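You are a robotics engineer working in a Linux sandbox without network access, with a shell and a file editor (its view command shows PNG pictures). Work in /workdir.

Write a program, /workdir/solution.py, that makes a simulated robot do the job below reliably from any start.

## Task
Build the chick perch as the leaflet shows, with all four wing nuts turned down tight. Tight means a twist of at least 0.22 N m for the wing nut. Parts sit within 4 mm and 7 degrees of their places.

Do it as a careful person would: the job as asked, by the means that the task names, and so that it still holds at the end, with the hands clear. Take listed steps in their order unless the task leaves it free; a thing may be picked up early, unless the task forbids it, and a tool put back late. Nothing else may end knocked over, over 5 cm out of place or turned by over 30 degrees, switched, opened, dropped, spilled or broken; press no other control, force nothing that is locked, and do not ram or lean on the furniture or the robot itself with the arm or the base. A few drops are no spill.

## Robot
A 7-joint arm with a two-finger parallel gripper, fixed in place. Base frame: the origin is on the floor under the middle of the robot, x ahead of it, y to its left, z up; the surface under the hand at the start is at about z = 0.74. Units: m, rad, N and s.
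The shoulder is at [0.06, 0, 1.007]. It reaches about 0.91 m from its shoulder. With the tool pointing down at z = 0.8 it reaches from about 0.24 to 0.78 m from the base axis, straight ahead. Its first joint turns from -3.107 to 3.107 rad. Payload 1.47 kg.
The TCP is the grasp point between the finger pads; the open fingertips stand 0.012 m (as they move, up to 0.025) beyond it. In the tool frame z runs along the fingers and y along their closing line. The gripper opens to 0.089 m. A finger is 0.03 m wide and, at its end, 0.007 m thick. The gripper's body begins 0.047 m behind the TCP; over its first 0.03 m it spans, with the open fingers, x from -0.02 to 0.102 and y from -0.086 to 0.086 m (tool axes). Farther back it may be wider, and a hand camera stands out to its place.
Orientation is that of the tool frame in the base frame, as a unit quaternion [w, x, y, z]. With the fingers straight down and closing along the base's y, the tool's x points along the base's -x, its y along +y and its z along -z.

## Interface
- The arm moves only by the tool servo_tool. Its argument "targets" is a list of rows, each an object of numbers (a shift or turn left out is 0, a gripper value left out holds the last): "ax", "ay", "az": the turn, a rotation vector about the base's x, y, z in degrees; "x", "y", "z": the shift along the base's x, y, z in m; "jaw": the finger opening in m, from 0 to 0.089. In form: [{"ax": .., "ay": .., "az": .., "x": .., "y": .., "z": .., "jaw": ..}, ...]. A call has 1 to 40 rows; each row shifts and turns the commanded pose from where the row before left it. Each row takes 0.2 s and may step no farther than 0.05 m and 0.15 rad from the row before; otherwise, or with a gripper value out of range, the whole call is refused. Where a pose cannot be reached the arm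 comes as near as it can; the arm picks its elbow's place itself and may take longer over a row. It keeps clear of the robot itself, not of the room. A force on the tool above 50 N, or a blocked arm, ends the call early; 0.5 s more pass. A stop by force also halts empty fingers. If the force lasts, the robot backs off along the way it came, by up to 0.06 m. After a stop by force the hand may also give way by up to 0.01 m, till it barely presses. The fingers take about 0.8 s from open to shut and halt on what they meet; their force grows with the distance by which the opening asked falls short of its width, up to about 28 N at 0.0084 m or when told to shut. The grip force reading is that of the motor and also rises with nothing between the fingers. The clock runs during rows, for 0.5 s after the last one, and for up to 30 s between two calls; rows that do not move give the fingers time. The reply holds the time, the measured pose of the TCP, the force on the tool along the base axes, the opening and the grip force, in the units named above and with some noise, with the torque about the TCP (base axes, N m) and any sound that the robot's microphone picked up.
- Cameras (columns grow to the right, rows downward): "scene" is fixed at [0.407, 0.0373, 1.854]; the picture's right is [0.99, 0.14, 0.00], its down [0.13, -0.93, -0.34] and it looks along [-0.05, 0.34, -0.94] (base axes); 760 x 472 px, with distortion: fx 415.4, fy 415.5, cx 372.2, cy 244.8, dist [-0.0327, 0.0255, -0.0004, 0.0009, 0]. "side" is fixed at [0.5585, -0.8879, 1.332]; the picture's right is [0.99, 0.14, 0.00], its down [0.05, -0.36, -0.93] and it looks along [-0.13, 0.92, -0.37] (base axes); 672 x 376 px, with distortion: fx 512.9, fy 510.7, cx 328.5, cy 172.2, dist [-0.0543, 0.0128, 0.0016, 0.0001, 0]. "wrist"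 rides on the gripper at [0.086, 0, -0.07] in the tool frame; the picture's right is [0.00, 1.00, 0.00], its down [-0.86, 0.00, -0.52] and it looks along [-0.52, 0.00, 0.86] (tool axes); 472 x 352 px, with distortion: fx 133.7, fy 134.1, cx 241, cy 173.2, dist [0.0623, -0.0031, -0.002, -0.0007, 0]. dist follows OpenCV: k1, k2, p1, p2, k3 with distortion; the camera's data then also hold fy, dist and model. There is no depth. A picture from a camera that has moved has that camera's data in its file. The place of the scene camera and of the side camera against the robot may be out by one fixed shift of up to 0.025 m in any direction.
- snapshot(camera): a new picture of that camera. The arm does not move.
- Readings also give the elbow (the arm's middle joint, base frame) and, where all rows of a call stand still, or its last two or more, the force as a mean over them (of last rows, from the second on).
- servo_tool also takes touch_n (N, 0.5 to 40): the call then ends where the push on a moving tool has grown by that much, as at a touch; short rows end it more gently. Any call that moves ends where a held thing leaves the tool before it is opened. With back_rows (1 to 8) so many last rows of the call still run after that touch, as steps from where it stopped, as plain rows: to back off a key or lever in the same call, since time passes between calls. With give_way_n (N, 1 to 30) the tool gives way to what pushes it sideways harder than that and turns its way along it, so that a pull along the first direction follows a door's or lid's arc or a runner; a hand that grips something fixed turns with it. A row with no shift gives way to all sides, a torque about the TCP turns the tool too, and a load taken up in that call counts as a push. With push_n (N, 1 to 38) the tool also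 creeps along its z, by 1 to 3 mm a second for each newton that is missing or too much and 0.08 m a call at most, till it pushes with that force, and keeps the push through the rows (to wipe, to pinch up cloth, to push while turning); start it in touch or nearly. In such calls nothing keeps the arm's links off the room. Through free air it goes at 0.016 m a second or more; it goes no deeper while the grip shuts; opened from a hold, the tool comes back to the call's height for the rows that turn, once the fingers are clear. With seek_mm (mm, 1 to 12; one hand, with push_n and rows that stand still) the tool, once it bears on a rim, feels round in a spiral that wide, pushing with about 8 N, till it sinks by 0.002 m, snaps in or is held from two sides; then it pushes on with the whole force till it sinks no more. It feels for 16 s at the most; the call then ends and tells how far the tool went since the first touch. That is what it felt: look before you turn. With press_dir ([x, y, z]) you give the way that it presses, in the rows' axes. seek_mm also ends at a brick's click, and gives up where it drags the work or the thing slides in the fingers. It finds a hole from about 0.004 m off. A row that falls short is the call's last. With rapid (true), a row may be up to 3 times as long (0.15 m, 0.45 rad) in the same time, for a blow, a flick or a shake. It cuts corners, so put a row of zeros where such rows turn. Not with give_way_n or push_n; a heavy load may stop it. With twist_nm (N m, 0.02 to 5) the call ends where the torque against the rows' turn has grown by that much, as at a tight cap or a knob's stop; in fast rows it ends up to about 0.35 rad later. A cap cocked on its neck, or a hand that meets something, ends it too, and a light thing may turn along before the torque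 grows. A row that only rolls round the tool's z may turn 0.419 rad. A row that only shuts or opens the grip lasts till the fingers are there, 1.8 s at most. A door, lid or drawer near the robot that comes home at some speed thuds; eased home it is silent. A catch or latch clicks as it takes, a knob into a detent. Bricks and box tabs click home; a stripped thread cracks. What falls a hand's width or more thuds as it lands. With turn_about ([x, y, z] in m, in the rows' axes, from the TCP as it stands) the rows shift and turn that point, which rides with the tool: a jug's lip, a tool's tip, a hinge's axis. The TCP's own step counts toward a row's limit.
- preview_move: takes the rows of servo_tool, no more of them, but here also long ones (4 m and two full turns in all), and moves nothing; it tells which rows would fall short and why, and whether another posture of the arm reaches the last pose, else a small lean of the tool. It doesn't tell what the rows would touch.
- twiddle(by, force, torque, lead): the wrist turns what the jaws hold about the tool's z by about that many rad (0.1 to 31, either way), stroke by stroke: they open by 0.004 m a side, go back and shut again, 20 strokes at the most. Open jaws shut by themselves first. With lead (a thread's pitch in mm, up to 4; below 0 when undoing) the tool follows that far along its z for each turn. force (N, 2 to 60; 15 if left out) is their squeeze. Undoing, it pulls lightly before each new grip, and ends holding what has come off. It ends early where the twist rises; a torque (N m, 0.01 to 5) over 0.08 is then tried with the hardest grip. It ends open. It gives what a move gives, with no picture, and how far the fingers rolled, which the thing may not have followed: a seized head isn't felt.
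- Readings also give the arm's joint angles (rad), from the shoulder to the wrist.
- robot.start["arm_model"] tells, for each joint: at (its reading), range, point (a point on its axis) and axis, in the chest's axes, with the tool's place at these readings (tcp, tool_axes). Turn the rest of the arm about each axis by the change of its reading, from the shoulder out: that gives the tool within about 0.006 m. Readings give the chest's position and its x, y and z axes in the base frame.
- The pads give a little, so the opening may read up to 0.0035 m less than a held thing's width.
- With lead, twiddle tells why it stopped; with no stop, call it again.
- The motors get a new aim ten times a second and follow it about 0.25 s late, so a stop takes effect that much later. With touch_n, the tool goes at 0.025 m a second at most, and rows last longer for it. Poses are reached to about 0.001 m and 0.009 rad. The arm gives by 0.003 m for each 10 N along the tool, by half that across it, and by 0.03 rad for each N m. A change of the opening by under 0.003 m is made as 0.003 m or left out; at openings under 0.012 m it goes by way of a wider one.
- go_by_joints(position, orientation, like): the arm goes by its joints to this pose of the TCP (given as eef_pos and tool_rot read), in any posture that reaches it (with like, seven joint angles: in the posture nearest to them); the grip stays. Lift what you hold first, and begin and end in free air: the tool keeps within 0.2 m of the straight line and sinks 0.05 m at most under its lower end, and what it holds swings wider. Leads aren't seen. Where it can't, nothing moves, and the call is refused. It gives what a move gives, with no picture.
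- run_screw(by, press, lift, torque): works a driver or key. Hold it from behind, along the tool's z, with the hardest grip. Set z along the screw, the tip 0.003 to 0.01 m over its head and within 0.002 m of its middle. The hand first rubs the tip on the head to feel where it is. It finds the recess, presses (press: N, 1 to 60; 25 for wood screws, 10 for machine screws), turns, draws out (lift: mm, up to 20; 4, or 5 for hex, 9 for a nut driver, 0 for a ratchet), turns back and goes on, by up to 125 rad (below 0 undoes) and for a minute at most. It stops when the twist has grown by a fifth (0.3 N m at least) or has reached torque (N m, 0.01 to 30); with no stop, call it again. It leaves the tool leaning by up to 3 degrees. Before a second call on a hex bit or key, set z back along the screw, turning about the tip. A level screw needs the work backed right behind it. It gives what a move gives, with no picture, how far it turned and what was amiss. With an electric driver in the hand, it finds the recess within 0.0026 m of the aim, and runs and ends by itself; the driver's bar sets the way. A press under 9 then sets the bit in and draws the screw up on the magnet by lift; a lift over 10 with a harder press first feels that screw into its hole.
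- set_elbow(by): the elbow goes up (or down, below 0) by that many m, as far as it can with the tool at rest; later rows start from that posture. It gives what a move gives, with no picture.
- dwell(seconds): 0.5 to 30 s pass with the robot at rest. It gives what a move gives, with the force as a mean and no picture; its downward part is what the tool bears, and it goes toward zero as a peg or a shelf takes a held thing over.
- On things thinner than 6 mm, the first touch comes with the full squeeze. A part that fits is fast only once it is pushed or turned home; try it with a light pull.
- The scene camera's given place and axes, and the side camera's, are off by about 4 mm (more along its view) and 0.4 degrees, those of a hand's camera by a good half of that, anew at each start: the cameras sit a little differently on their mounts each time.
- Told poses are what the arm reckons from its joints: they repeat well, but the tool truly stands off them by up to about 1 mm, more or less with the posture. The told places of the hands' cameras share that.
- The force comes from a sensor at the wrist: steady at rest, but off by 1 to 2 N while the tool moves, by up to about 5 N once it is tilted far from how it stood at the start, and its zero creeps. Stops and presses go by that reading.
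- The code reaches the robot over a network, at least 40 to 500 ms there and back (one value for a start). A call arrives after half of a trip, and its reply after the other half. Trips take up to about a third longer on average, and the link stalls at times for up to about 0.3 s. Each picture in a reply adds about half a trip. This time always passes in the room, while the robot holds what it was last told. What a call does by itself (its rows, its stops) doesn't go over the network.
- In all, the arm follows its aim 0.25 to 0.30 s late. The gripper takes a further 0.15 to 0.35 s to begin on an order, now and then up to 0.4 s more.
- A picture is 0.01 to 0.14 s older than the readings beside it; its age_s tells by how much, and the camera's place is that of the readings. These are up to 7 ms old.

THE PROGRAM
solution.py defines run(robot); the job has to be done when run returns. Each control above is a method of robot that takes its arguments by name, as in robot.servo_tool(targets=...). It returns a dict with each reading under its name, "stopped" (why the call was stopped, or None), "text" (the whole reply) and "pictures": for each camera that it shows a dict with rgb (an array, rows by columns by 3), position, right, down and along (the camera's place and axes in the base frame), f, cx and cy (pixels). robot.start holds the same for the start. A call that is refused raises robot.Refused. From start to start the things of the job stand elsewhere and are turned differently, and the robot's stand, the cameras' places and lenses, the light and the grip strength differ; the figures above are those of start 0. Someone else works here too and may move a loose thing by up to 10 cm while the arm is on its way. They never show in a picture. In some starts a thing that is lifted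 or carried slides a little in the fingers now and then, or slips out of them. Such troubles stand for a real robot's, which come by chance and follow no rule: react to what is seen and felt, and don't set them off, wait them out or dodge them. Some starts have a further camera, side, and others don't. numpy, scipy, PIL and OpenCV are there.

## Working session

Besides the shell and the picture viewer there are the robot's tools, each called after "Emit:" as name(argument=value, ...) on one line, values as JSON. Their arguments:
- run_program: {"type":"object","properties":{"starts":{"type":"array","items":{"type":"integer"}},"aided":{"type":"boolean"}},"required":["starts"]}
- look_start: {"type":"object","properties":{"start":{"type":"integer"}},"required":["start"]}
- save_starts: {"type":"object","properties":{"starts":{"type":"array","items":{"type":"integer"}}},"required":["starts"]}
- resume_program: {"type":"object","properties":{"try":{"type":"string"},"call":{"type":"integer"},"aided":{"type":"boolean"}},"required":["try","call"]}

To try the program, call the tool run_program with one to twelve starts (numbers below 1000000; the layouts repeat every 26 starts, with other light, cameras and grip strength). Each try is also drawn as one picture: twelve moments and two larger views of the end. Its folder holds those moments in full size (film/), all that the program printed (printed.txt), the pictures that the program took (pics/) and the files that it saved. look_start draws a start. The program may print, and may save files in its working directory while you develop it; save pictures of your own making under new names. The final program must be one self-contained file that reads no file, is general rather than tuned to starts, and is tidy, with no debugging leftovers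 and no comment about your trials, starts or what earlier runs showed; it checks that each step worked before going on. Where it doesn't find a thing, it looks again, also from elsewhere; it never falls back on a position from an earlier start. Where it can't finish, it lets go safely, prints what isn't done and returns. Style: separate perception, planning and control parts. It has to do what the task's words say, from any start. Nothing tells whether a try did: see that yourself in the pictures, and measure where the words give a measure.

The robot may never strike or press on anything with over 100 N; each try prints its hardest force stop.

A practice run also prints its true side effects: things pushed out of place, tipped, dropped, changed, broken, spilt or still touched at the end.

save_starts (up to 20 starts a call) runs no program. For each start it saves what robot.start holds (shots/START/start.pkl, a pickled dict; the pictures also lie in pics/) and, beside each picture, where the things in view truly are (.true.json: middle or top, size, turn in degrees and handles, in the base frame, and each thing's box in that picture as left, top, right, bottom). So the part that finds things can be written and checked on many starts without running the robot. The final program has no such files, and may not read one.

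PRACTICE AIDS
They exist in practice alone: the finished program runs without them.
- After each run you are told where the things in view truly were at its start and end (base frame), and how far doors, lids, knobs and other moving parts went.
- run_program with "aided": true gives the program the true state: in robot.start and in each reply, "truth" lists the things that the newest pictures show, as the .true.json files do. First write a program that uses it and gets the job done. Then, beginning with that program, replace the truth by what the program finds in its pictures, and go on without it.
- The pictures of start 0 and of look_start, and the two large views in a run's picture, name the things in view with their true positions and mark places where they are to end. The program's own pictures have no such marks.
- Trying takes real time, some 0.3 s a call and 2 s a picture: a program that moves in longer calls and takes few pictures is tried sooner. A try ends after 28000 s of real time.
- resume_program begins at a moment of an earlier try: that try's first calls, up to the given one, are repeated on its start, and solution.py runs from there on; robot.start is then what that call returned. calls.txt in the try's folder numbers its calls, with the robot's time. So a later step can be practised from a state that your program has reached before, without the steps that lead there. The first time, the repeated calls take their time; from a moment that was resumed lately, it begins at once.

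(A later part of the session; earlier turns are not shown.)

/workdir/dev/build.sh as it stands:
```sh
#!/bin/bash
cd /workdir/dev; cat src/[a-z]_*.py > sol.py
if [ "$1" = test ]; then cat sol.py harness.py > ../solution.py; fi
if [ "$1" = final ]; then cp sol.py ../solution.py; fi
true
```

View /workdir/v/a.png

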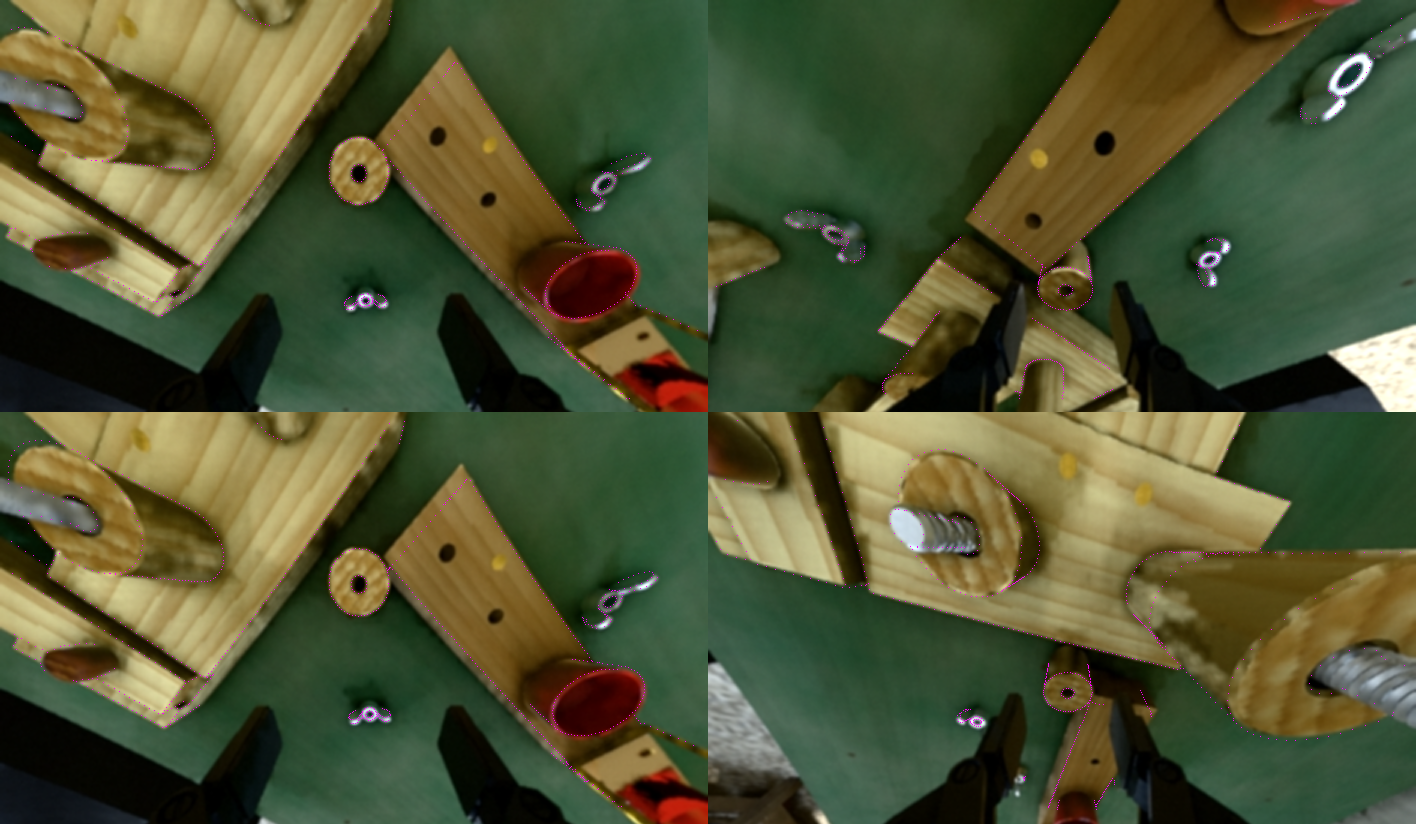

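```bash
cd /workdir/runs; sed -n 224,275p 053_start427/log.txt | cut -c1-190; echo ...; sed -n 455,530p 053_start427/log.txt | grep -v "  #\|view" | cut -c1-150
```

```text
  > take peg   t=267
      #128 servo 1 [0. 0. 0. 0.] [0.035]  -> [634.4 405.9 834.4] F [0.72, 0.23, 0.24] T [-0.03, 0.13, -0.01] g 0.0348 q [37 50  0 -9 56]  
      #129 servo 13 [ 66.7 -19.4  -3.8  43.9]   -> [701.2 386.8 830.6] F [0.77, 0.22, 0.19] T [-0.09, 0.12, 0.0] g 0.0348 q [ 25  56  11 -12   7]  
    view 42 #130
    fit peg 2 score 0.44 moved [-0.  -0.2  0. ] [0. 0. 0.] err[ 0.  -1.7  0.6] yaw0.0 tilt0
    fit peg 1 score 0.43 moved [ 0.  -0.2 -0.1] [0. 0. 0.] err[ 0.1 -1.9  0.6] yaw0.0 tilt0
      #131 servo 11 [ -0.   -0.2 -30.2   0. ]  {'touch_n': 4} -> [701.1 387.  801.3] F [0.7, 0.3, 0.3] T [-0.07, 0.11, 0.0] g 0.0348 q [ 25  58  11 -13   7]  
      #132 servo 1 [0. 0. 0. 0.] [0.0]  -> [701.  387.1 801.8] F [0.74, 0.38, 0.17] T [-0.06, 0.11, 0.0] g 0.0188 q [ 25  58  11 -13   7]  
      #133 servo 5 [ 0.  -0.2 24.6  0. ]  {'touch_n': 8} -> [700.9 386.6 825.3] F [0.9, 0.4, -0.1] T [-0.07, 0.13, 0.0] g 0.0188 q [ 25  56  11 -12   7]  
  > present pale rail   t=279
      #134 servo 24 [-569.3   95.3   59.9   45.2]   -> [131.8 482.2 885.4] F [0.6, 0.09, 0.01] T [-0.08, 0.13, 0.02] g 0.0188 q [46  1 36 -6 11]  
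      #135 set_e 0 [0. 0. 0. 0.]  {'by': 0.1} -> [131.9 482.2 885.4] F [0.8, 0.2, 0.0] T [-0.03, 0.12, 0.02] g 0.0188 q [46  1 36 -6 11]  
    view 43 #136
    fit peg 1 score 0.54 moved [0.1 0.  1.7] [0.2 0.1 0. ] err[ 0.  -0.9  1.9] yaw0.0 tilt1
    fit base 1 score 0.74 moved [-0.6 -0.1  0.1] [-0.   0.   0.2] 
    fit pale rail 1 score 0.85 moved [0.1 0.1 0. ] [ 0.   0.  -0.1] err[ 0.8 -0.7  0.6] yaw0.3 tilt0
      #137 servo 4 [ 11.8  46.7 -16.6   0.1]   -> [143.9 528.8 868.7] F [0.94, 0.74, 0.2] T [-0.05, 0.1, 0.03] g 0.0188 q [ 49  13  33 -17  19]  
      #138 set_e 0 [0. 0. 0. 0.]  {'by': 0.1} -> [143.9 528.8 868.9] F [0.9, 0.2, 0.1] T [-0.04, 0.13, 0.03] g 0.0188 q [ 49  13  33 -17  19]  
      #139 servo 4 [  0.   0. -13.   0.]  {'touch_n': 3} -> [143.6 528.9 855.6] F [0.8, 0.2, 0.3] T [-0.05, 0.13, 0.03] g 0.0188 q [ 50  15  32 -20  21]  
    view 44 #140
    fit peg 1 score 0.57 moved [-0.2  0.  -2.1] [ 1.3  2.4 -0. ] err[0.3 0.5 0.1] yaw0.0 tilt1
    fit base 2 score 0.74 moved [ 0.  0. -0.] [-0.  0. -0.] 
    fit pale rail 2 score 0.80 moved [-0.   0.1  0.1] [ 0.   0.  -0.1] err[ 0.7 -0.8  0.6] yaw0.2 tilt0
  > work_in   t=291
      #141 servo 2 [ 0.7  0.5  0.  -0.1]   -> [143.9 529.3 855.7] F [0.8, 0.2, 0.3] T [-0.05, 0.12, 0.03] g 0.0188 q [ 48  16  33 -17  18]  
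      #142 servo 2 [-0.2 -0.1  0.   0. ]   -> [143.9 529.4 855.9] F [0.8, 0.2, 0.2] T [-0.04, 0.12, 0.02] g 0.0188 q [ 48  16  33 -17  18]  
      #143 servo 24 [  0.    0.  -18.7   0. ]  {'touch_n': 2.5} -> [143.7 529.9 850.8] F [1.0, 0.3, 0.3] T [-0.02, 0.14, 0.03] g 0.0188 q [ 49  17  33 -17  19] stopped in row 9: the force on
      #144 servo 33 [  0.    0.  -12.8   0. ]  {'touch_n': 4.5} -> [143.8 530.2 850.7] F [0.8, 0.6, 0.9] T [-0.06, 0.09, 0.02] g 0.0188 q [ 49  17  33 -17  19] stopped in row 9: the force on
      #145 servo 6 [ 14.2 -14.1   4.    0. ]   -> [158.1 514.9 854.4] F [0.76, 0.04, 0.23] T [-0.03, 0.12, 0.02] g 0.0188 q [ 46  14  34 -14  14]  
    view 45 #146
    fit peg 1 score 0.59 moved [-0.1 -0.  -0. ] [-0.5  1.2  0. ] err[0.7 0.8 0.3] yaw0.0 tilt4
      #147 servo 6 [-13.9  13.7   3.    0. ]   -> [144.5 528.9 857.3] F [0.8, 0.24, -0.09] T [-0.01, 0.11, 0.02] g 0.0188 q [ 48  16  33 -16  18]  
      #148 servo 26 [  0.    0.  -20.3   0. ]  {'touch_n': 2.5} -> [144.6 529.5 850.8] F [0.8, 0.2, 0.3] T [0.01, 0.1, 0.02] g 0.0188 q [ 49  17  33 -17  18] stopped in row 11: the force on 
      #149 servo 6 [ 14.2 -14.1   4.    0. ]   -> [158.  515.1 854.8] F [0.96, 0.01, 0.16] T [-0.02, 0.12, 0.02] g 0.0188 q [ 46  15  34 -15  15]  
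    view 46 #150
    fit peg 1 score 0.61 moved [-0.2 -0.  -0. ] [ 0.2 -0.6 -0. ] err[0.6 1.2 0.6] yaw0.0 tilt5
      #151 servo 6 [-15.1  13.8   3.   -0. ]   -> [143.8 528.4 858.2] F [0.71, 0.58, 0.17] T [-0.04, 0.11, 0.02] g 0.0188 q [ 48  16  34 -16  17]  
      #152 servo 2 [ 0.   0.  -0.4  0. ]   -> [144.  528.5 857. ] F [0.8, 0.1, 0.2] T [-0.04, 0.12, 0.01] g 0.0188 q [ 48  16  34 -16  17]  
      #153 servo 26 [  0.    0.  -20.4   0. ]  {'touch_n': 2.5} -> [144.1 529.  851. ] F [0.8, 0.3, 1.2] T [-0.04, 0.13, 0.03] g 0.0188 q [ 48  17  33 -17  18] stopped in row 10: the force o
      #154 servo 6 [ 14.2 -14.1   4.    0. ]   -> [157.2 514.6 854.8] F [0.95, 0.01, 0.07] T [-0.06, 0.09, 0.01] g 0.0188 q [ 46  14  34 -14  14]  
    view 47 #155
    fit peg 1 score 0.63 moved [-0.2  0.  -0. ] [-0.4 -0.2 -0. ] err[0.6 1.2 0.4] yaw0.0 tilt5
      #156 servo 6 [-13.3  15.    3.   -0. ]   -> [144.6 529.8 857.8] F [0.93, 0.27, 0.1] T [-0.05, 0.12, 0.03] g 0.0188 q [ 48  16  33 -17  18]  
      #157 servo 2 [0.1 0.3 0.  0. ]   -> [144.6 529.8 857.9] F [1.1, 0.2, 0.4] T [-0.05, 0.16, 0.03] g 0.0188 q [ 48  16  33 -17  18]  
      #158 servo 26 [  0.    0.  -20.4   0. ]  {'touch_n': 2.5} -> [144.7 530.7 850.7] F [1.0, 0.3, 0.8] T [-0.05, 0.13, 0.02] g 0.0188 q [ 49  17  33 -18  19] stopped in row 13: the force o
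      #159 servo 6 [ 14.2 -14.1   4.    0. ]   -> [158.8 515.5 854.6] F [0.75, 0.04, 0.26] T [-0.03, 0.09, 0.01] g 0.0188 q [ 46  14  34 -15  15]  
    view 48 #160
    fit peg 1 score 0.59 moved [-0.2 -0.  -0. ] [ 0.2 -0.3 -0. ] err[0.6 1.  0.5] yaw0.0 tilt6
      #161 servo 6 [-13.2  12.4   3.   -0. ]   -> [145.6 528.6 857.7] F [0.8, 0.41, 0.11] T [-0.07, 0.08, 0.01] g 0.0188 q [ 48  16  33 -17  18]  
      #162 servo 2 [-0.3  0.   0.   0. ]   -> [145.6 528.5 857.8] F [0.7, 0.0, 0.3] T [-0.02, 0.1, 0.01] g 0.0188 q [ 48  16  33 -17  18]  
      #163 servo 26 [  0.    0.  -20.5   0. ]  {'touch_n': 2.5} -> [145.4 528.2 851. ] F [0.4, 0.2, 1.3] T [-0.04, 0.07, 0.0] g 0.0188 q [ 49  17  33 -18  19] stopped in row 10: the force on
      #164 servo 6 [ 14.2 -14.1   4.    0. ]   -> [158.9 514.2 854.7] F [0.72, 0.32, 0.37] T [-0.09, 0.1, 0.01] g 0.0188 q [ 45  14  34 -15  14]  
...
    fit peg 1 score 0.38 moved [0. 0. 0.] [ 0.3 -1.4 -0. ] err[0.9 2.6 0.4] yaw0.0 tilt10
    fit peg 1 score 0.42 moved [0.1 0.  0. ] [ 0.7 -1.7 -0. ] err[ 1.2  1.5 -0.5] yaw0.0 tilt9
!! SETBACK the peg does not go in
  > recover  t=603
  > set_down t=606
    fit peg 1 score 0.24 moved [-0.   0.  -0.9] [-0.3 -0.4 -0. ] err[ 1.9  0.1 -1. ] yaw0.0 tilt8
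  > let_go t=619
  > set_peg  t=631
  > fetch peg   t=631
    grasp cost 0.0 open 35 lean 0
  > locate peg t=631
    spot peg []
  > hunt peg  t=636
    spot peg []
    SEARCH peg score 0.58 at [678.6  83.1 747.8] lean 81 err[ 0.6 -1.9 -0.2] yaw0.0 tilt82
    spot peg []
    SEARCH peg score 0.67 at [678.4  82.9 748.3] lean 82 err[ 0.4 -2.1  0.3] yaw0.0 tilt82
    fit peg 1 score 0.70 moved [-0.1  0.1  0. ] [-0.  -0.1  0.6] err[ 0.2 -2.   0.4] yaw0.0 tilt82
    fit peg 1 score 0.77 moved [-0.  0. -0.] [-0. -0.  0.] err[ 0.3 -1.9  0.4] yaw0.0 tilt82
    grasp cost 3.1 open 34 lean 30
  > take peg   t=675
    fit peg 2 score 0.75 moved [ 0.1  0.1 -0. ] [0.  0.1 0.4] err[ 0.3 -1.8  0.4] yaw0.0 tilt82
    fit peg 1 score 0.77 moved [-0.2  0.  -0. ] [-0. -0. -0.] err[ 0.3 -1.7  0.4] yaw0.0 tilt82
  > set_down t=690
    fit peg 1 score 0.70 moved [-0.   0.1  0. ] [2.9 0.1 0. ] err[ 1.3  0.4 -1.5] yaw0.0 tilt2
```

```bash
cd /workdir/dev; ./build.sh final; cd ..; wc -l solution.py; awk 'length>120' solution.py | wc -l; grep -n "truth\|open(\|pickle\|print(" solution.py; python3 -m pyflakes solution.py 2>&1 | head; head -30 solution.py; md5sum solution.py
```

```text
2337 solution.py
0
2332:            print(f"Stopped: {trouble}. Not done: " + "; ".join(name for name, _ in steps[index:]) + ".")
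2335:        print("The chick perch is built.")
python3.13: No module named pyflakes
"""Builds the chick perch with one arm and the camera on its hand.

The parts of this file: geometry, models (kit and hand), perception, planning, control, the job.
Poses are 4 x 4 matrices in the robot's base frame; units are m, rad and N.
"""
from collections import namedtuple
from contextlib import suppress
from functools import lru_cache, partial
from heapq import heappop, heappush
from itertools import cycle, product, tee

import cv2
import numpy as np
from scipy import ndimage
from scipy.spatial.transform import Rotation

# ======================================================================================
# Geometry
# ======================================================================================

TABLE = 0.74
SHOULDER = np.array([0.06, 0.0, 1.007])
FULL_REACH = 0.9                        # nothing on the table farther than this from the shoulder can be got at
UP = np.array([0.0, 0.0, 1.0])
DEG = np.pi / 180
inv = np.linalg.inv
norm = np.linalg.norm


def shift(x=0.0, y=0.0, z=0.0):
e22eb355ac393440b6e89fe37ccd4865  solution.py
```

Emit:
run_program(starts=[520,521,522,523,524,525,526,527])

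```text
start 520: the program ran to its end; ended at 1653 s after 618 calls; force stops 0; side effects: none; picture: runs/054_start520/film.png
truly, at the start (base frame, m): pale rail middle [0.161, 0.561, 0.749], turned 41.0 degrees; stained rail middle [0.104, 0.603, 0.749], turned 42.0 degrees; stained rail middle [0.052, 0.699, 0.749], turned 42.0 degrees; round spacer middle [0.64, 0.353, 0.762], turned -178.0 degrees; round spacer middle [0.514, -0.016, 0.762], turned -54.0 degrees; round spacer middle [0.703, 0.064, 0.762], turned -164.0 degrees; round spacer middle [0.253, 0.224, 0.762], turned 76.0 degrees; round spacer middle [0.586, 0.162, 0.762], turned 90.0 degrees; round spacer middle [0.475, 0.137, 0.762], turned 125.0 degrees; wooden peg middle [0.519, 0.324, 0.765], turned 5.0 degrees; wooden peg middle [0.608, 0.061, 0.767], turned -56.0 degrees; treat cup middle [0.647, 0.223, 0.784], turned -45.0 degrees; small mirror middle [0.7, 0.17, 0.806], turned 45.0 degrees; wing nut middle [0.415, 0.187, 0.75], turned -114.0 degrees; wing nut middle [0.661, 0.126, 0.75], turned -28.0 degrees; wing nut middle [0.39, 0.123, 0.75], turned -88.0 degrees
truly, at the end (base frame, m): pale rail middle [0.269, 0.338, 0.779], turned 135.0 degrees; stained rail middle [0.33, 0.398, 0.832], turned 135.0 degrees; stained rail middle [0.39, 0.457, 0.877], turned 135.0 degrees; round spacer middle [0.477, 0.369, 0.8], turned -162.0 degrees; round spacer middle [0.302, 0.546, 0.8], turned 10.0 degrees; round spacer middle [0.478, 0.368, 0.845], turned -120.0 degrees; round spacer middle [0.242, 0.486, 0.8], turned 106.0 degrees; round spacer middle [0.302, 0.546, 0.845], turned 120.0 degrees; round spacer middle [0.418, 0.308, 0.8], turned 123.0 degrees;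 wooden peg middle [0.357, 0.25, 0.779], turned 20.0 degrees; wooden peg middle [0.181, 0.427, 0.779], turned 17.0 degrees; treat cup middle [0.33, 0.397, 0.846], turned 45.0 degrees; small mirror middle [0.391, 0.457, 0.913], turned -45.0 degrees; wing nut middle [0.241, 0.486, 0.852], turned -169.0 degrees; wing nut middle [0.478, 0.369, 0.897], turned 164.0 degrees; wing nut middle [0.417, 0.309, 0.852], turned -20.0 degrees
The chick perch is built.

start 521: the program ran to its end; ended at 1697 s after 764 calls; force stops 0; side effects: none; picture: runs/054_start521/film.png
truly, at the start (base frame, m): pale rail middle [0.523, 0.379, 0.749], turned -5.0 degrees; stained rail middle [0.466, 0.452, 0.749], turned -2.0 degrees; stained rail middle [0.466, 0.592, 0.749], turned -168.0 degrees; round spacer middle [0.37, -0.092, 0.762], turned 99.0 degrees; round spacer middle [0.69, -0.259, 0.762], turned -168.0 degrees; round spacer middle [0.335, -0.308, 0.762], turned 122.0 degrees; round spacer middle [0.457, -0.224, 0.762], turned -41.0 degrees; round spacer middle [0.666, -0.335, 0.762], turned -70.0 degrees; round spacer middle [0.67, -0.179, 0.762], turned -126.0 degrees; wooden peg middle [0.533, -0.123, 0.77], turned -156.0 degrees; wooden peg middle [0.374, -0.219, 0.767], turned 104.0 degrees; treat cup middle [0.565, -0.2, 0.784], turned -90.0 degrees; small mirror middle [0.565, -0.275, 0.806], turned 0.0 degrees; wing nut middle [0.465, -0.099, 0.75], turned 95.0 degrees; wing nut middle [0.631, -0.265, 0.75], turned 91.0 degrees; wing nut middle [0.29, 0.043, 0.75], turned -53.0 degrees
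truly, at the end (base frame, m): pale rail middle [0.378, 0.149, 0.779], turned -90.0 degrees; stained rail middle [0.464, 0.15, 0.832], turned 90.0 degrees; stained rail middle [0.549, 0.151, 0.877], turned 90.0 degrees; round spacer middle [0.465, 0.026, 0.8], turned 144.0 degrees; round spacer middle [0.55, 0.026, 0.845], turned -153.0 degrees; round spacer middle [0.464, 0.276, 0.8], turned -163.0 degrees; round spacer middle [0.549, 0.276, 0.845], turned -12.0 degrees; round spacer middle [0.549, 0.026, 0.8], turned -49.0 degrees; round spacer middle [0.549, 0.276, 0.8], turned -72.0 degrees; wooden peg middle [0.379, 0.025, 0.779], turned -117.0 degrees; wooden peg middle [0.379, 0.275, 0.779], turned 180.0 degrees; treat cup middle [0.464, 0.151, 0.846], turned 0.0 degrees; small mirror middle [0.549, 0.15, 0.913], turned -90.0 degrees; wing nut middle [0.464, 0.275, 0.852], turned -22.0 degrees; wing nut middle [0.549, 0.025, 0.897], turned -55.0 degrees; wing nut middle [0.464, 0.025, 0.852], turned 128.0 degrees
The chick perch is built.

start 522: the program ran to its end; ended at 1505 s after 574 calls; force stops 0; side effects: none; picture: runs/054_start522/film.png
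truly, at the start (base frame, m): pale rail middle [0.154, 0.6, 0.749], turned 46.0 degrees; stained rail middle [0.092, 0.653, 0.749], turned 37.0 degrees; stained rail middle [0.005, 0.741, 0.749], turned -133.0 degrees; round spacer middle [0.504, 0.098, 0.762], turned -56.0 degrees; round spacer middle [0.697, 0.083, 0.762], turned 48.0 degrees; round spacer middle [0.36, 0.191, 0.762], turned 48.0 degrees; round spacer middle [0.434, 0.114, 0.762], turned -122.0 degrees; round spacer middle [0.277, 0.201, 0.762], turned -34.0 degrees; round spacer middle [0.515, -0.003, 0.762], turned 143.0 degrees; wooden peg middle [0.707, 0.139, 0.767], turned -46.0 degrees; wooden peg middle [0.585, 0.348, 0.767], turned -29.0 degrees; treat cup middle [0.612, 0.258, 0.784], turned -45.0 degrees; small mirror middle [0.665, 0.205, 0.806], turned 45.0 degrees; wing nut middle [0.596, 0.056, 0.75], turned -107.0 degrees; wing nut middle [0.563, 0.191, 0.75], turned -32.0 degrees; wing nut middle [0.515, 0.267, 0.75], turned 78.0 degrees
truly, at the end (base frame, m): pale rail middle [0.234, 0.374, 0.779], turned 135.0 degrees; stained rail middle [0.294, 0.434, 0.832], turned 135.0 degrees; stained rail middle [0.353, 0.494, 0.877], turned 135.0 degrees; round spacer middle [0.443, 0.405, 0.845], turned -27.0 degrees; round spacer middle [0.266, 0.582, 0.845], turned 121.0 degrees; round spacer middle [0.206, 0.523, 0.8], turned 91.0 degrees; round spacer middle [0.266, 0.583, 0.8], turned -55.0 degrees; round spacer middle [0.383, 0.345, 0.8], turned -3.0 degrees; round spacer middle [0.442, 0.405, 0.8], turned -178.0 degrees; wooden peg middle [0.321, 0.286, 0.779], turned -18.0 degrees; wooden peg middle [0.146, 0.462, 0.779], turned 0.0 degrees; treat cup middle [0.294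, 0.434, 0.846], turned 45.0 degrees; small mirror middle [0.353, 0.494, 0.913], turned -45.0 degrees; wing nut middle [0.442, 0.405, 0.897], turned -13.0 degrees; wing nut middle [0.266, 0.582, 0.897], turned -164.0 degrees; wing nut middle [0.205, 0.522, 0.852], turned -156.0 degrees
The chick perch is built.

start 523: the program ran to its end; ended at 1445 s after 581 calls; force stops 0; side effects: none; picture: runs/054_start523/film.png
truly, at the start (base frame, m): pale rail middle [0.076, 0.606, 0.749], turned 39.0 degrees; stained rail middle [0.034, 0.705, 0.749], turned 45.0 degrees; stained rail middle [-0.068, 0.759, 0.749], turned 47.0 degrees; round spacer middle [0.425, 0.121, 0.762], turned -102.0 degrees; round spacer middle [0.316, 0.225, 0.762], turned -70.0 degrees; round spacer middle [0.753, 0.302, 0.762], turned 103.0 degrees; round spacer middle [0.443, 0.546, 0.762], turned -75.0 degrees; round spacer middle [0.541, 0.116, 0.762], turned 31.0 degrees; round spacer middle [0.649, 0.155, 0.762], turned -71.0 degrees; wooden peg middle [0.332, 0.634, 0.767], turned 6.0 degrees; wooden peg middle [0.562, 0.19, 0.767], turned 160.0 degrees; treat cup middle [0.576, 0.293, 0.784], turned -45.0 degrees; small mirror middle [0.629, 0.24, 0.806], turned 45.0 degrees; wing nut middle [0.481, 0.598, 0.75], turned -170.0 degrees; wing nut middle [0.678, 0.264, 0.75], turned -138.0 degrees; wing nut middle [0.394, 0.29, 0.75], turned -178.0 degrees
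truly, at the end (base frame, m): pale rail middle [0.198, 0.41, 0.779], turned 135.0 degrees; stained rail middle [0.257, 0.471, 0.832], turned -45.0 degrees; stained rail middle [0.318, 0.531, 0.877], turned -45.0 degrees; round spacer middle [0.23, 0.619, 0.8], turned -40.0 degrees; round spacer middle [0.171, 0.559, 0.8], turned -39.0 degrees; round spacer middle [0.23, 0.619, 0.845], turned 149.0 degrees; round spacer middle [0.347, 0.382, 0.8], turned -60.0 degrees; round spacer middle [0.407, 0.442, 0.8], turned 57.0 degrees; round spacer middle [0.407, 0.442, 0.845], turned -27.0 degrees; wooden peg middle [0.11, 0.498, 0.779], turned -118.0 degrees; wooden peg middle [0.287, 0.322, 0.779], turned -151.0 degrees; treat cup middle [0.257, 0.47, 0.846], turned 45.0 degrees; small mirror middle [0.318, 0.53, 0.913], turned -45.0 degrees; wing nut middle [0.407, 0.441, 0.897], turned -7.0 degrees; wing nut middle [0.347, 0.381, 0.852], turned -4.0 degrees; wing nut middle [0.17, 0.558, 0.852], turned 22.0 degrees
The chick perch is built.

start 524: the program ran to its end; ended at 1205 s after 555 calls; force stops 0; side effects: none; picture: runs/054_start524/film.png
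truly, at the start (base frame, m): pale rail middle [0.497, 0.332, 0.749], turned -5.0 degrees; stained rail middle [0.49, 0.433, 0.749], turned -6.0 degrees; stained rail middle [0.512, 0.57, 0.749], turned -159.0 degrees; round spacer middle [0.344, -0.082, 0.762], turned 173.0 degrees; round spacer middle [0.557, -0.149, 0.762], turned -94.0 degrees; round spacer middle [0.404, -0.215, 0.762], turned 51.0 degrees; round spacer middle [0.337, 0.125, 0.762], turned 108.0 degrees; round spacer middle [0.819, -0.253, 0.762], turned -88.0 degrees; round spacer middle [0.435, -0.105, 0.762], turned 177.0 degrees; wooden peg middle [0.466, -0.291, 0.767], turned -1.0 degrees; wooden peg middle [0.679, 0.079, 0.767], turned -67.0 degrees; treat cup middle [0.615, -0.25, 0.784], turned -90.0 degrees; small mirror middle [0.615, -0.325, 0.806], turned 0.0 degrees; wing nut middle [0.491, -0.178, 0.75], turned -61.0 degrees; wing nut middle [0.4, -0.321, 0.75], turned 142.0 degrees; wing nut middle [0.683, -0.285, 0.75], turned 25.0 degrees
truly, at the end (base frame, m): pale rail middle [0.431, 0.1, 0.779], turned 90.0 degrees; stained rail middle [0.515, 0.1, 0.832], turned 90.0 degrees; stained rail middle [0.6, 0.1, 0.877], turned 90.0 degrees; round spacer middle [0.601, -0.025, 0.8], turned -164.0 degrees; round spacer middle [0.601, 0.226, 0.8], turned -39.0 degrees; round spacer middle [0.516, 0.226, 0.8], turned 110.0 degrees; round spacer middle [0.601, -0.025, 0.845], turned 77.0 degrees; round spacer middle [0.601, 0.226, 0.845], turned -43.0 degrees; round spacer middle [0.516, -0.025, 0.8], turned -153.0 degrees; wooden peg middle [0.43, -0.025, 0.779], turned 26.0 degrees; wooden peg middle [0.43, 0.225, 0.779], turned -33.0 degrees; treat cup middle [0.515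, 0.1, 0.846], turned 0.0 degrees; small mirror middle [0.6, 0.1, 0.913], turned -90.0 degrees; wing nut middle [0.515, 0.225, 0.852], turned 149.0 degrees; wing nut middle [0.515, -0.025, 0.852], turned -61.0 degrees; wing nut middle [0.6, -0.025, 0.897], turned 120.0 degrees
The chick perch is built.

start 525: the program ran to its end; ended at 1348 s after 538 calls; force stops 0; side effects: none; picture: runs/054_start525/film.png
truly, at the start (base frame, m): pale rail middle [0.435, 0.384, 0.749], turned -6.0 degrees; stained rail middle [0.46, 0.453, 0.749], turned 0.0 degrees; stained rail middle [0.46, 0.553, 0.749], turned 10.0 degrees; round spacer middle [0.415, -0.07, 0.762], turned 95.0 degrees; round spacer middle [0.409, -0.233, 0.762], turned -117.0 degrees; round spacer middle [0.655, -0.29, 0.762], turned -17.0 degrees; round spacer middle [0.665, -0.002, 0.762], turned 154.0 degrees; round spacer middle [0.294, -0.251, 0.762], turned 98.0 degrees; round spacer middle [0.429, -0.305, 0.762], turned -125.0 degrees; wooden peg middle [0.672, -0.159, 0.767], turned 111.0 degrees; wooden peg middle [0.519, -0.108, 0.767], turned -167.0 degrees; treat cup middle [0.565, -0.2, 0.784], turned -90.0 degrees; small mirror middle [0.565, -0.275, 0.806], turned 0.0 degrees; wing nut middle [0.587, -0.352, 0.75], turned -15.0 degrees; wing nut middle [0.277, 0.1, 0.75], turned 23.0 degrees; wing nut middle [0.328, -0.062, 0.75], turned -10.0 degrees
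truly, at the end (base frame, m): pale rail middle [0.379, 0.15, 0.779], turned 90.0 degrees; stained rail middle [0.549, 0.15, 0.877], turned 90.0 degrees; stained rail middle [0.464, 0.151, 0.832], turned 90.0 degrees; round spacer middle [0.463, 0.025, 0.8], turned 139.0 degrees; round spacer middle [0.549, 0.025, 0.845], turned -87.0 degrees; round spacer middle [0.464, 0.274, 0.8], turned 43.0 degrees; round spacer middle [0.548, 0.026, 0.8], turned 155.0 degrees; round spacer middle [0.55, 0.274, 0.8], turned 166.0 degrees; round spacer middle [0.549, 0.274, 0.845], turned -49.0 degrees; wooden peg middle [0.379, 0.025, 0.779], turned 125.0 degrees; wooden peg middle [0.38, 0.276, 0.779], turned -124.0 degrees; treat cup middle [0.464, 0.151, 0.846], turned 0.0 degrees; small mirror middle [0.549, 0.15, 0.913], turned -90.0 degrees; wing nut middle [0.548, 0.025, 0.897], turned 125.0 degrees; wing nut middle [0.463, 0.025, 0.852], turned 129.0 degrees; wing nut middle [0.464, 0.275, 0.852], turned 157.0 degrees
The chick perch is built.

start 526: the program ran to its end; ended at 1409 s after 579 calls; force stops 0; side effects: none; picture: runs/054_start526/film.png
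truly, at the start (base frame, m): pale rail middle [0.483, 0.321, 0.749], turned -1.0 degrees; stained rail middle [0.514, 0.416, 0.749], turned -11.0 degrees; stained rail middle [0.519, 0.553, 0.749], turned -162.0 degrees; round spacer middle [0.422, -0.404, 0.762], turned 169.0 degrees; round spacer middle [0.291, 0.105, 0.762], turned 85.0 degrees; round spacer middle [0.32, -0.287, 0.762], turned 117.0 degrees; round spacer middle [0.343, -0.356, 0.762], turned 168.0 degrees; round spacer middle [0.714, 0.077, 0.762], turned -170.0 degrees; round spacer middle [0.353, -0.133, 0.762], turned -33.0 degrees; wooden peg middle [0.62, -0.086, 0.767], turned -138.0 degrees; wooden peg middle [0.546, -0.423, 0.767], turned -111.0 degrees; treat cup middle [0.565, -0.25, 0.784], turned -90.0 degrees; small mirror middle [0.565, -0.325, 0.806], turned 0.0 degrees; wing nut middle [0.367, -0.198, 0.75], turned -112.0 degrees; wing nut middle [0.436, -0.267, 0.75], turned 25.0 degrees; wing nut middle [0.291, -0.039, 0.75], turned 131.0 degrees
truly, at the end (base frame, m): pale rail middle [0.381, 0.099, 0.779], turned 90.0 degrees; stained rail middle [0.466, 0.099, 0.832], turned 90.0 degrees; stained rail middle [0.552, 0.1, 0.877], turned 90.0 degrees; round spacer middle [0.551, 0.225, 0.8], turned -113.0 degrees; round spacer middle [0.466, -0.026, 0.8], turned 24.0 degrees; round spacer middle [0.552, -0.026, 0.8], turned 170.0 degrees; round spacer middle [0.552, -0.026, 0.845], turned -147.0 degrees; round spacer middle [0.552, 0.225, 0.845], turned 144.0 degrees; round spacer middle [0.466, 0.225, 0.8], turned 26.0 degrees; wooden peg middle [0.381, 0.223, 0.779], turned -91.0 degrees; wooden peg middle [0.381, -0.026, 0.779], turned -70.0 degrees; treat cup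 middle [0.466, 0.099, 0.846], turned 0.0 degrees; small mirror middle [0.551, 0.1, 0.913], turned -90.0 degrees; wing nut middle [0.551, 0.224, 0.897], turned 149.0 degrees; wing nut middle [0.551, -0.026, 0.897], turned -63.0 degrees; wing nut middle [0.466, 0.224, 0.852], turned -105.0 degrees
The chick perch is built.

start 527: the program ran to its end; ended at 1838 s after 731 calls; force stops 0; side effects: none; picture: runs/054_start527/film.png
truly, at the start (base frame, m): pale rail middle [0.419, 0.439, 0.749], turned -1.0 degrees; stained rail middle [0.446, 0.51, 0.749], turned -3.0 degrees; stained rail middle [0.491, 0.583, 0.749], turned -179.0 degrees; round spacer middle [0.417, -0.012, 0.762], turned -172.0 degrees; round spacer middle [0.335, -0.163, 0.762], turned 15.0 degrees; round spacer middle [0.36, -0.093, 0.762], turned 147.0 degrees; round spacer middle [0.521, -0.01, 0.762], turned -30.0 degrees; round spacer middle [0.692, 0.146, 0.762], turned -14.0 degrees; round spacer middle [0.302, 0.089, 0.762], turned -107.0 degrees; wooden peg middle [0.788, -0.128, 0.767], turned -32.0 degrees; wooden peg middle [0.371, -0.301, 0.767], turned -175.0 degrees; treat cup middle [0.565, -0.15, 0.784], turned -90.0 degrees; small mirror middle [0.565, -0.225, 0.806], turned 0.0 degrees; wing nut middle [0.498, -0.176, 0.75], turned -77.0 degrees; wing nut middle [0.634, -0.145, 0.75], turned 14.0 degrees; wing nut middle [0.648, 0.087, 0.75], turned 163.0 degrees
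truly, at the end (base frame, m): pale rail middle [0.379, 0.198, 0.779], turned 90.0 degrees; stained rail middle [0.463, 0.198, 0.832], turned 90.0 degrees; stained rail middle [0.549, 0.199, 0.877], turned 90.0 degrees; round spacer middle [0.465, 0.073, 0.8], turned -143.0 degrees; round spacer middle [0.55, 0.075, 0.8], turned 60.0 degrees; round spacer middle [0.55, 0.324, 0.8], turned -160.0 degrees; round spacer middle [0.548, 0.323, 0.845], turned 45.0 degrees; round spacer middle [0.549, 0.073, 0.845], turned 106.0 degrees; round spacer middle [0.464, 0.324, 0.8], turned -78.0 degrees; wooden peg middle [0.379, 0.323, 0.779], turned 25.0 degrees; wooden peg middle [0.38, 0.073, 0.779], turned -114.0 degrees; treat cup middle [0.463, 0.199, 0.846], turned 0.0 degrees; small mirror middle [0.549, 0.199, 0.913], turned -90.0 degrees; wing nut middle [0.549, 0.324, 0.897], turned 155.0 degrees; wing nut middle [0.55, 0.074, 0.897], turned 133.0 degrees; wing nut middle [0.465, 0.074, 0.852], turned -50.0 degrees
The chick perch is built.
```

```bash
cd /workdir/runs; ls 054_start520 054_start520/film; head -c 600 054_start520/calls.txt; grep -c . 054_start52*/calls.txt; grep -il "thud\|crack" 054_start52*/* 2>/dev/null
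```

```text
054_start520:
calls.txt
film
film.png
pics
printed.txt
solution.py

054_start520/film:
00_0s.png
01_44s.png
02_108s.png
03_153s.png
04_247s.png
05_390s.png
06_553s.png
07_850s.png
08_1002s.png
09_1173s.png
10_1447s.png
11_1653s.png
1 1.4 s servo_tool
2 5.4 s go_by_joints
3 10.2 s servo_tool
4 10.7 s snapshot
5 14.5 s servo_tool
6 15.0 s snapshot
7 18.8 s servo_tool
8 19.2 s snapshot
9 23.0 s servo_tool
10 23.4 s snapshot
11 27.2 s servo_tool
12 27.7 s snapshot
13 32.1 s servo_tool
14 32.6 s snapshot
15 44.4 s servo_tool
16 48.5 s servo_tool
17 48.9 s snapshot
18 52.8 s servo_tool
19 53.4 s snapshot
20 57.3 s servo_tool
21 57.8 s snapshot
22 61.8 s servo_tool
23 62.2 s snapshot
24 66.3 s servo_tool
25 66.7 s snapshot
26 76.0 s servo_tool
27 76.6 s snapshot
28 82.0 s servo_tool
29 84.0 s set_elbow
30 84.4 s snapshot
31 89.054_start520/calls.txt:618
054_start521/calls.txt:764
054_start522/calls.txt:574
054_start523/calls.txt:581
054_start524/calls.txt:555
054_start525/calls.txt:538
054_start526/calls.txt:579
054_start527/calls.txt:731
054_start520/film.png
054_start524/film.png
```

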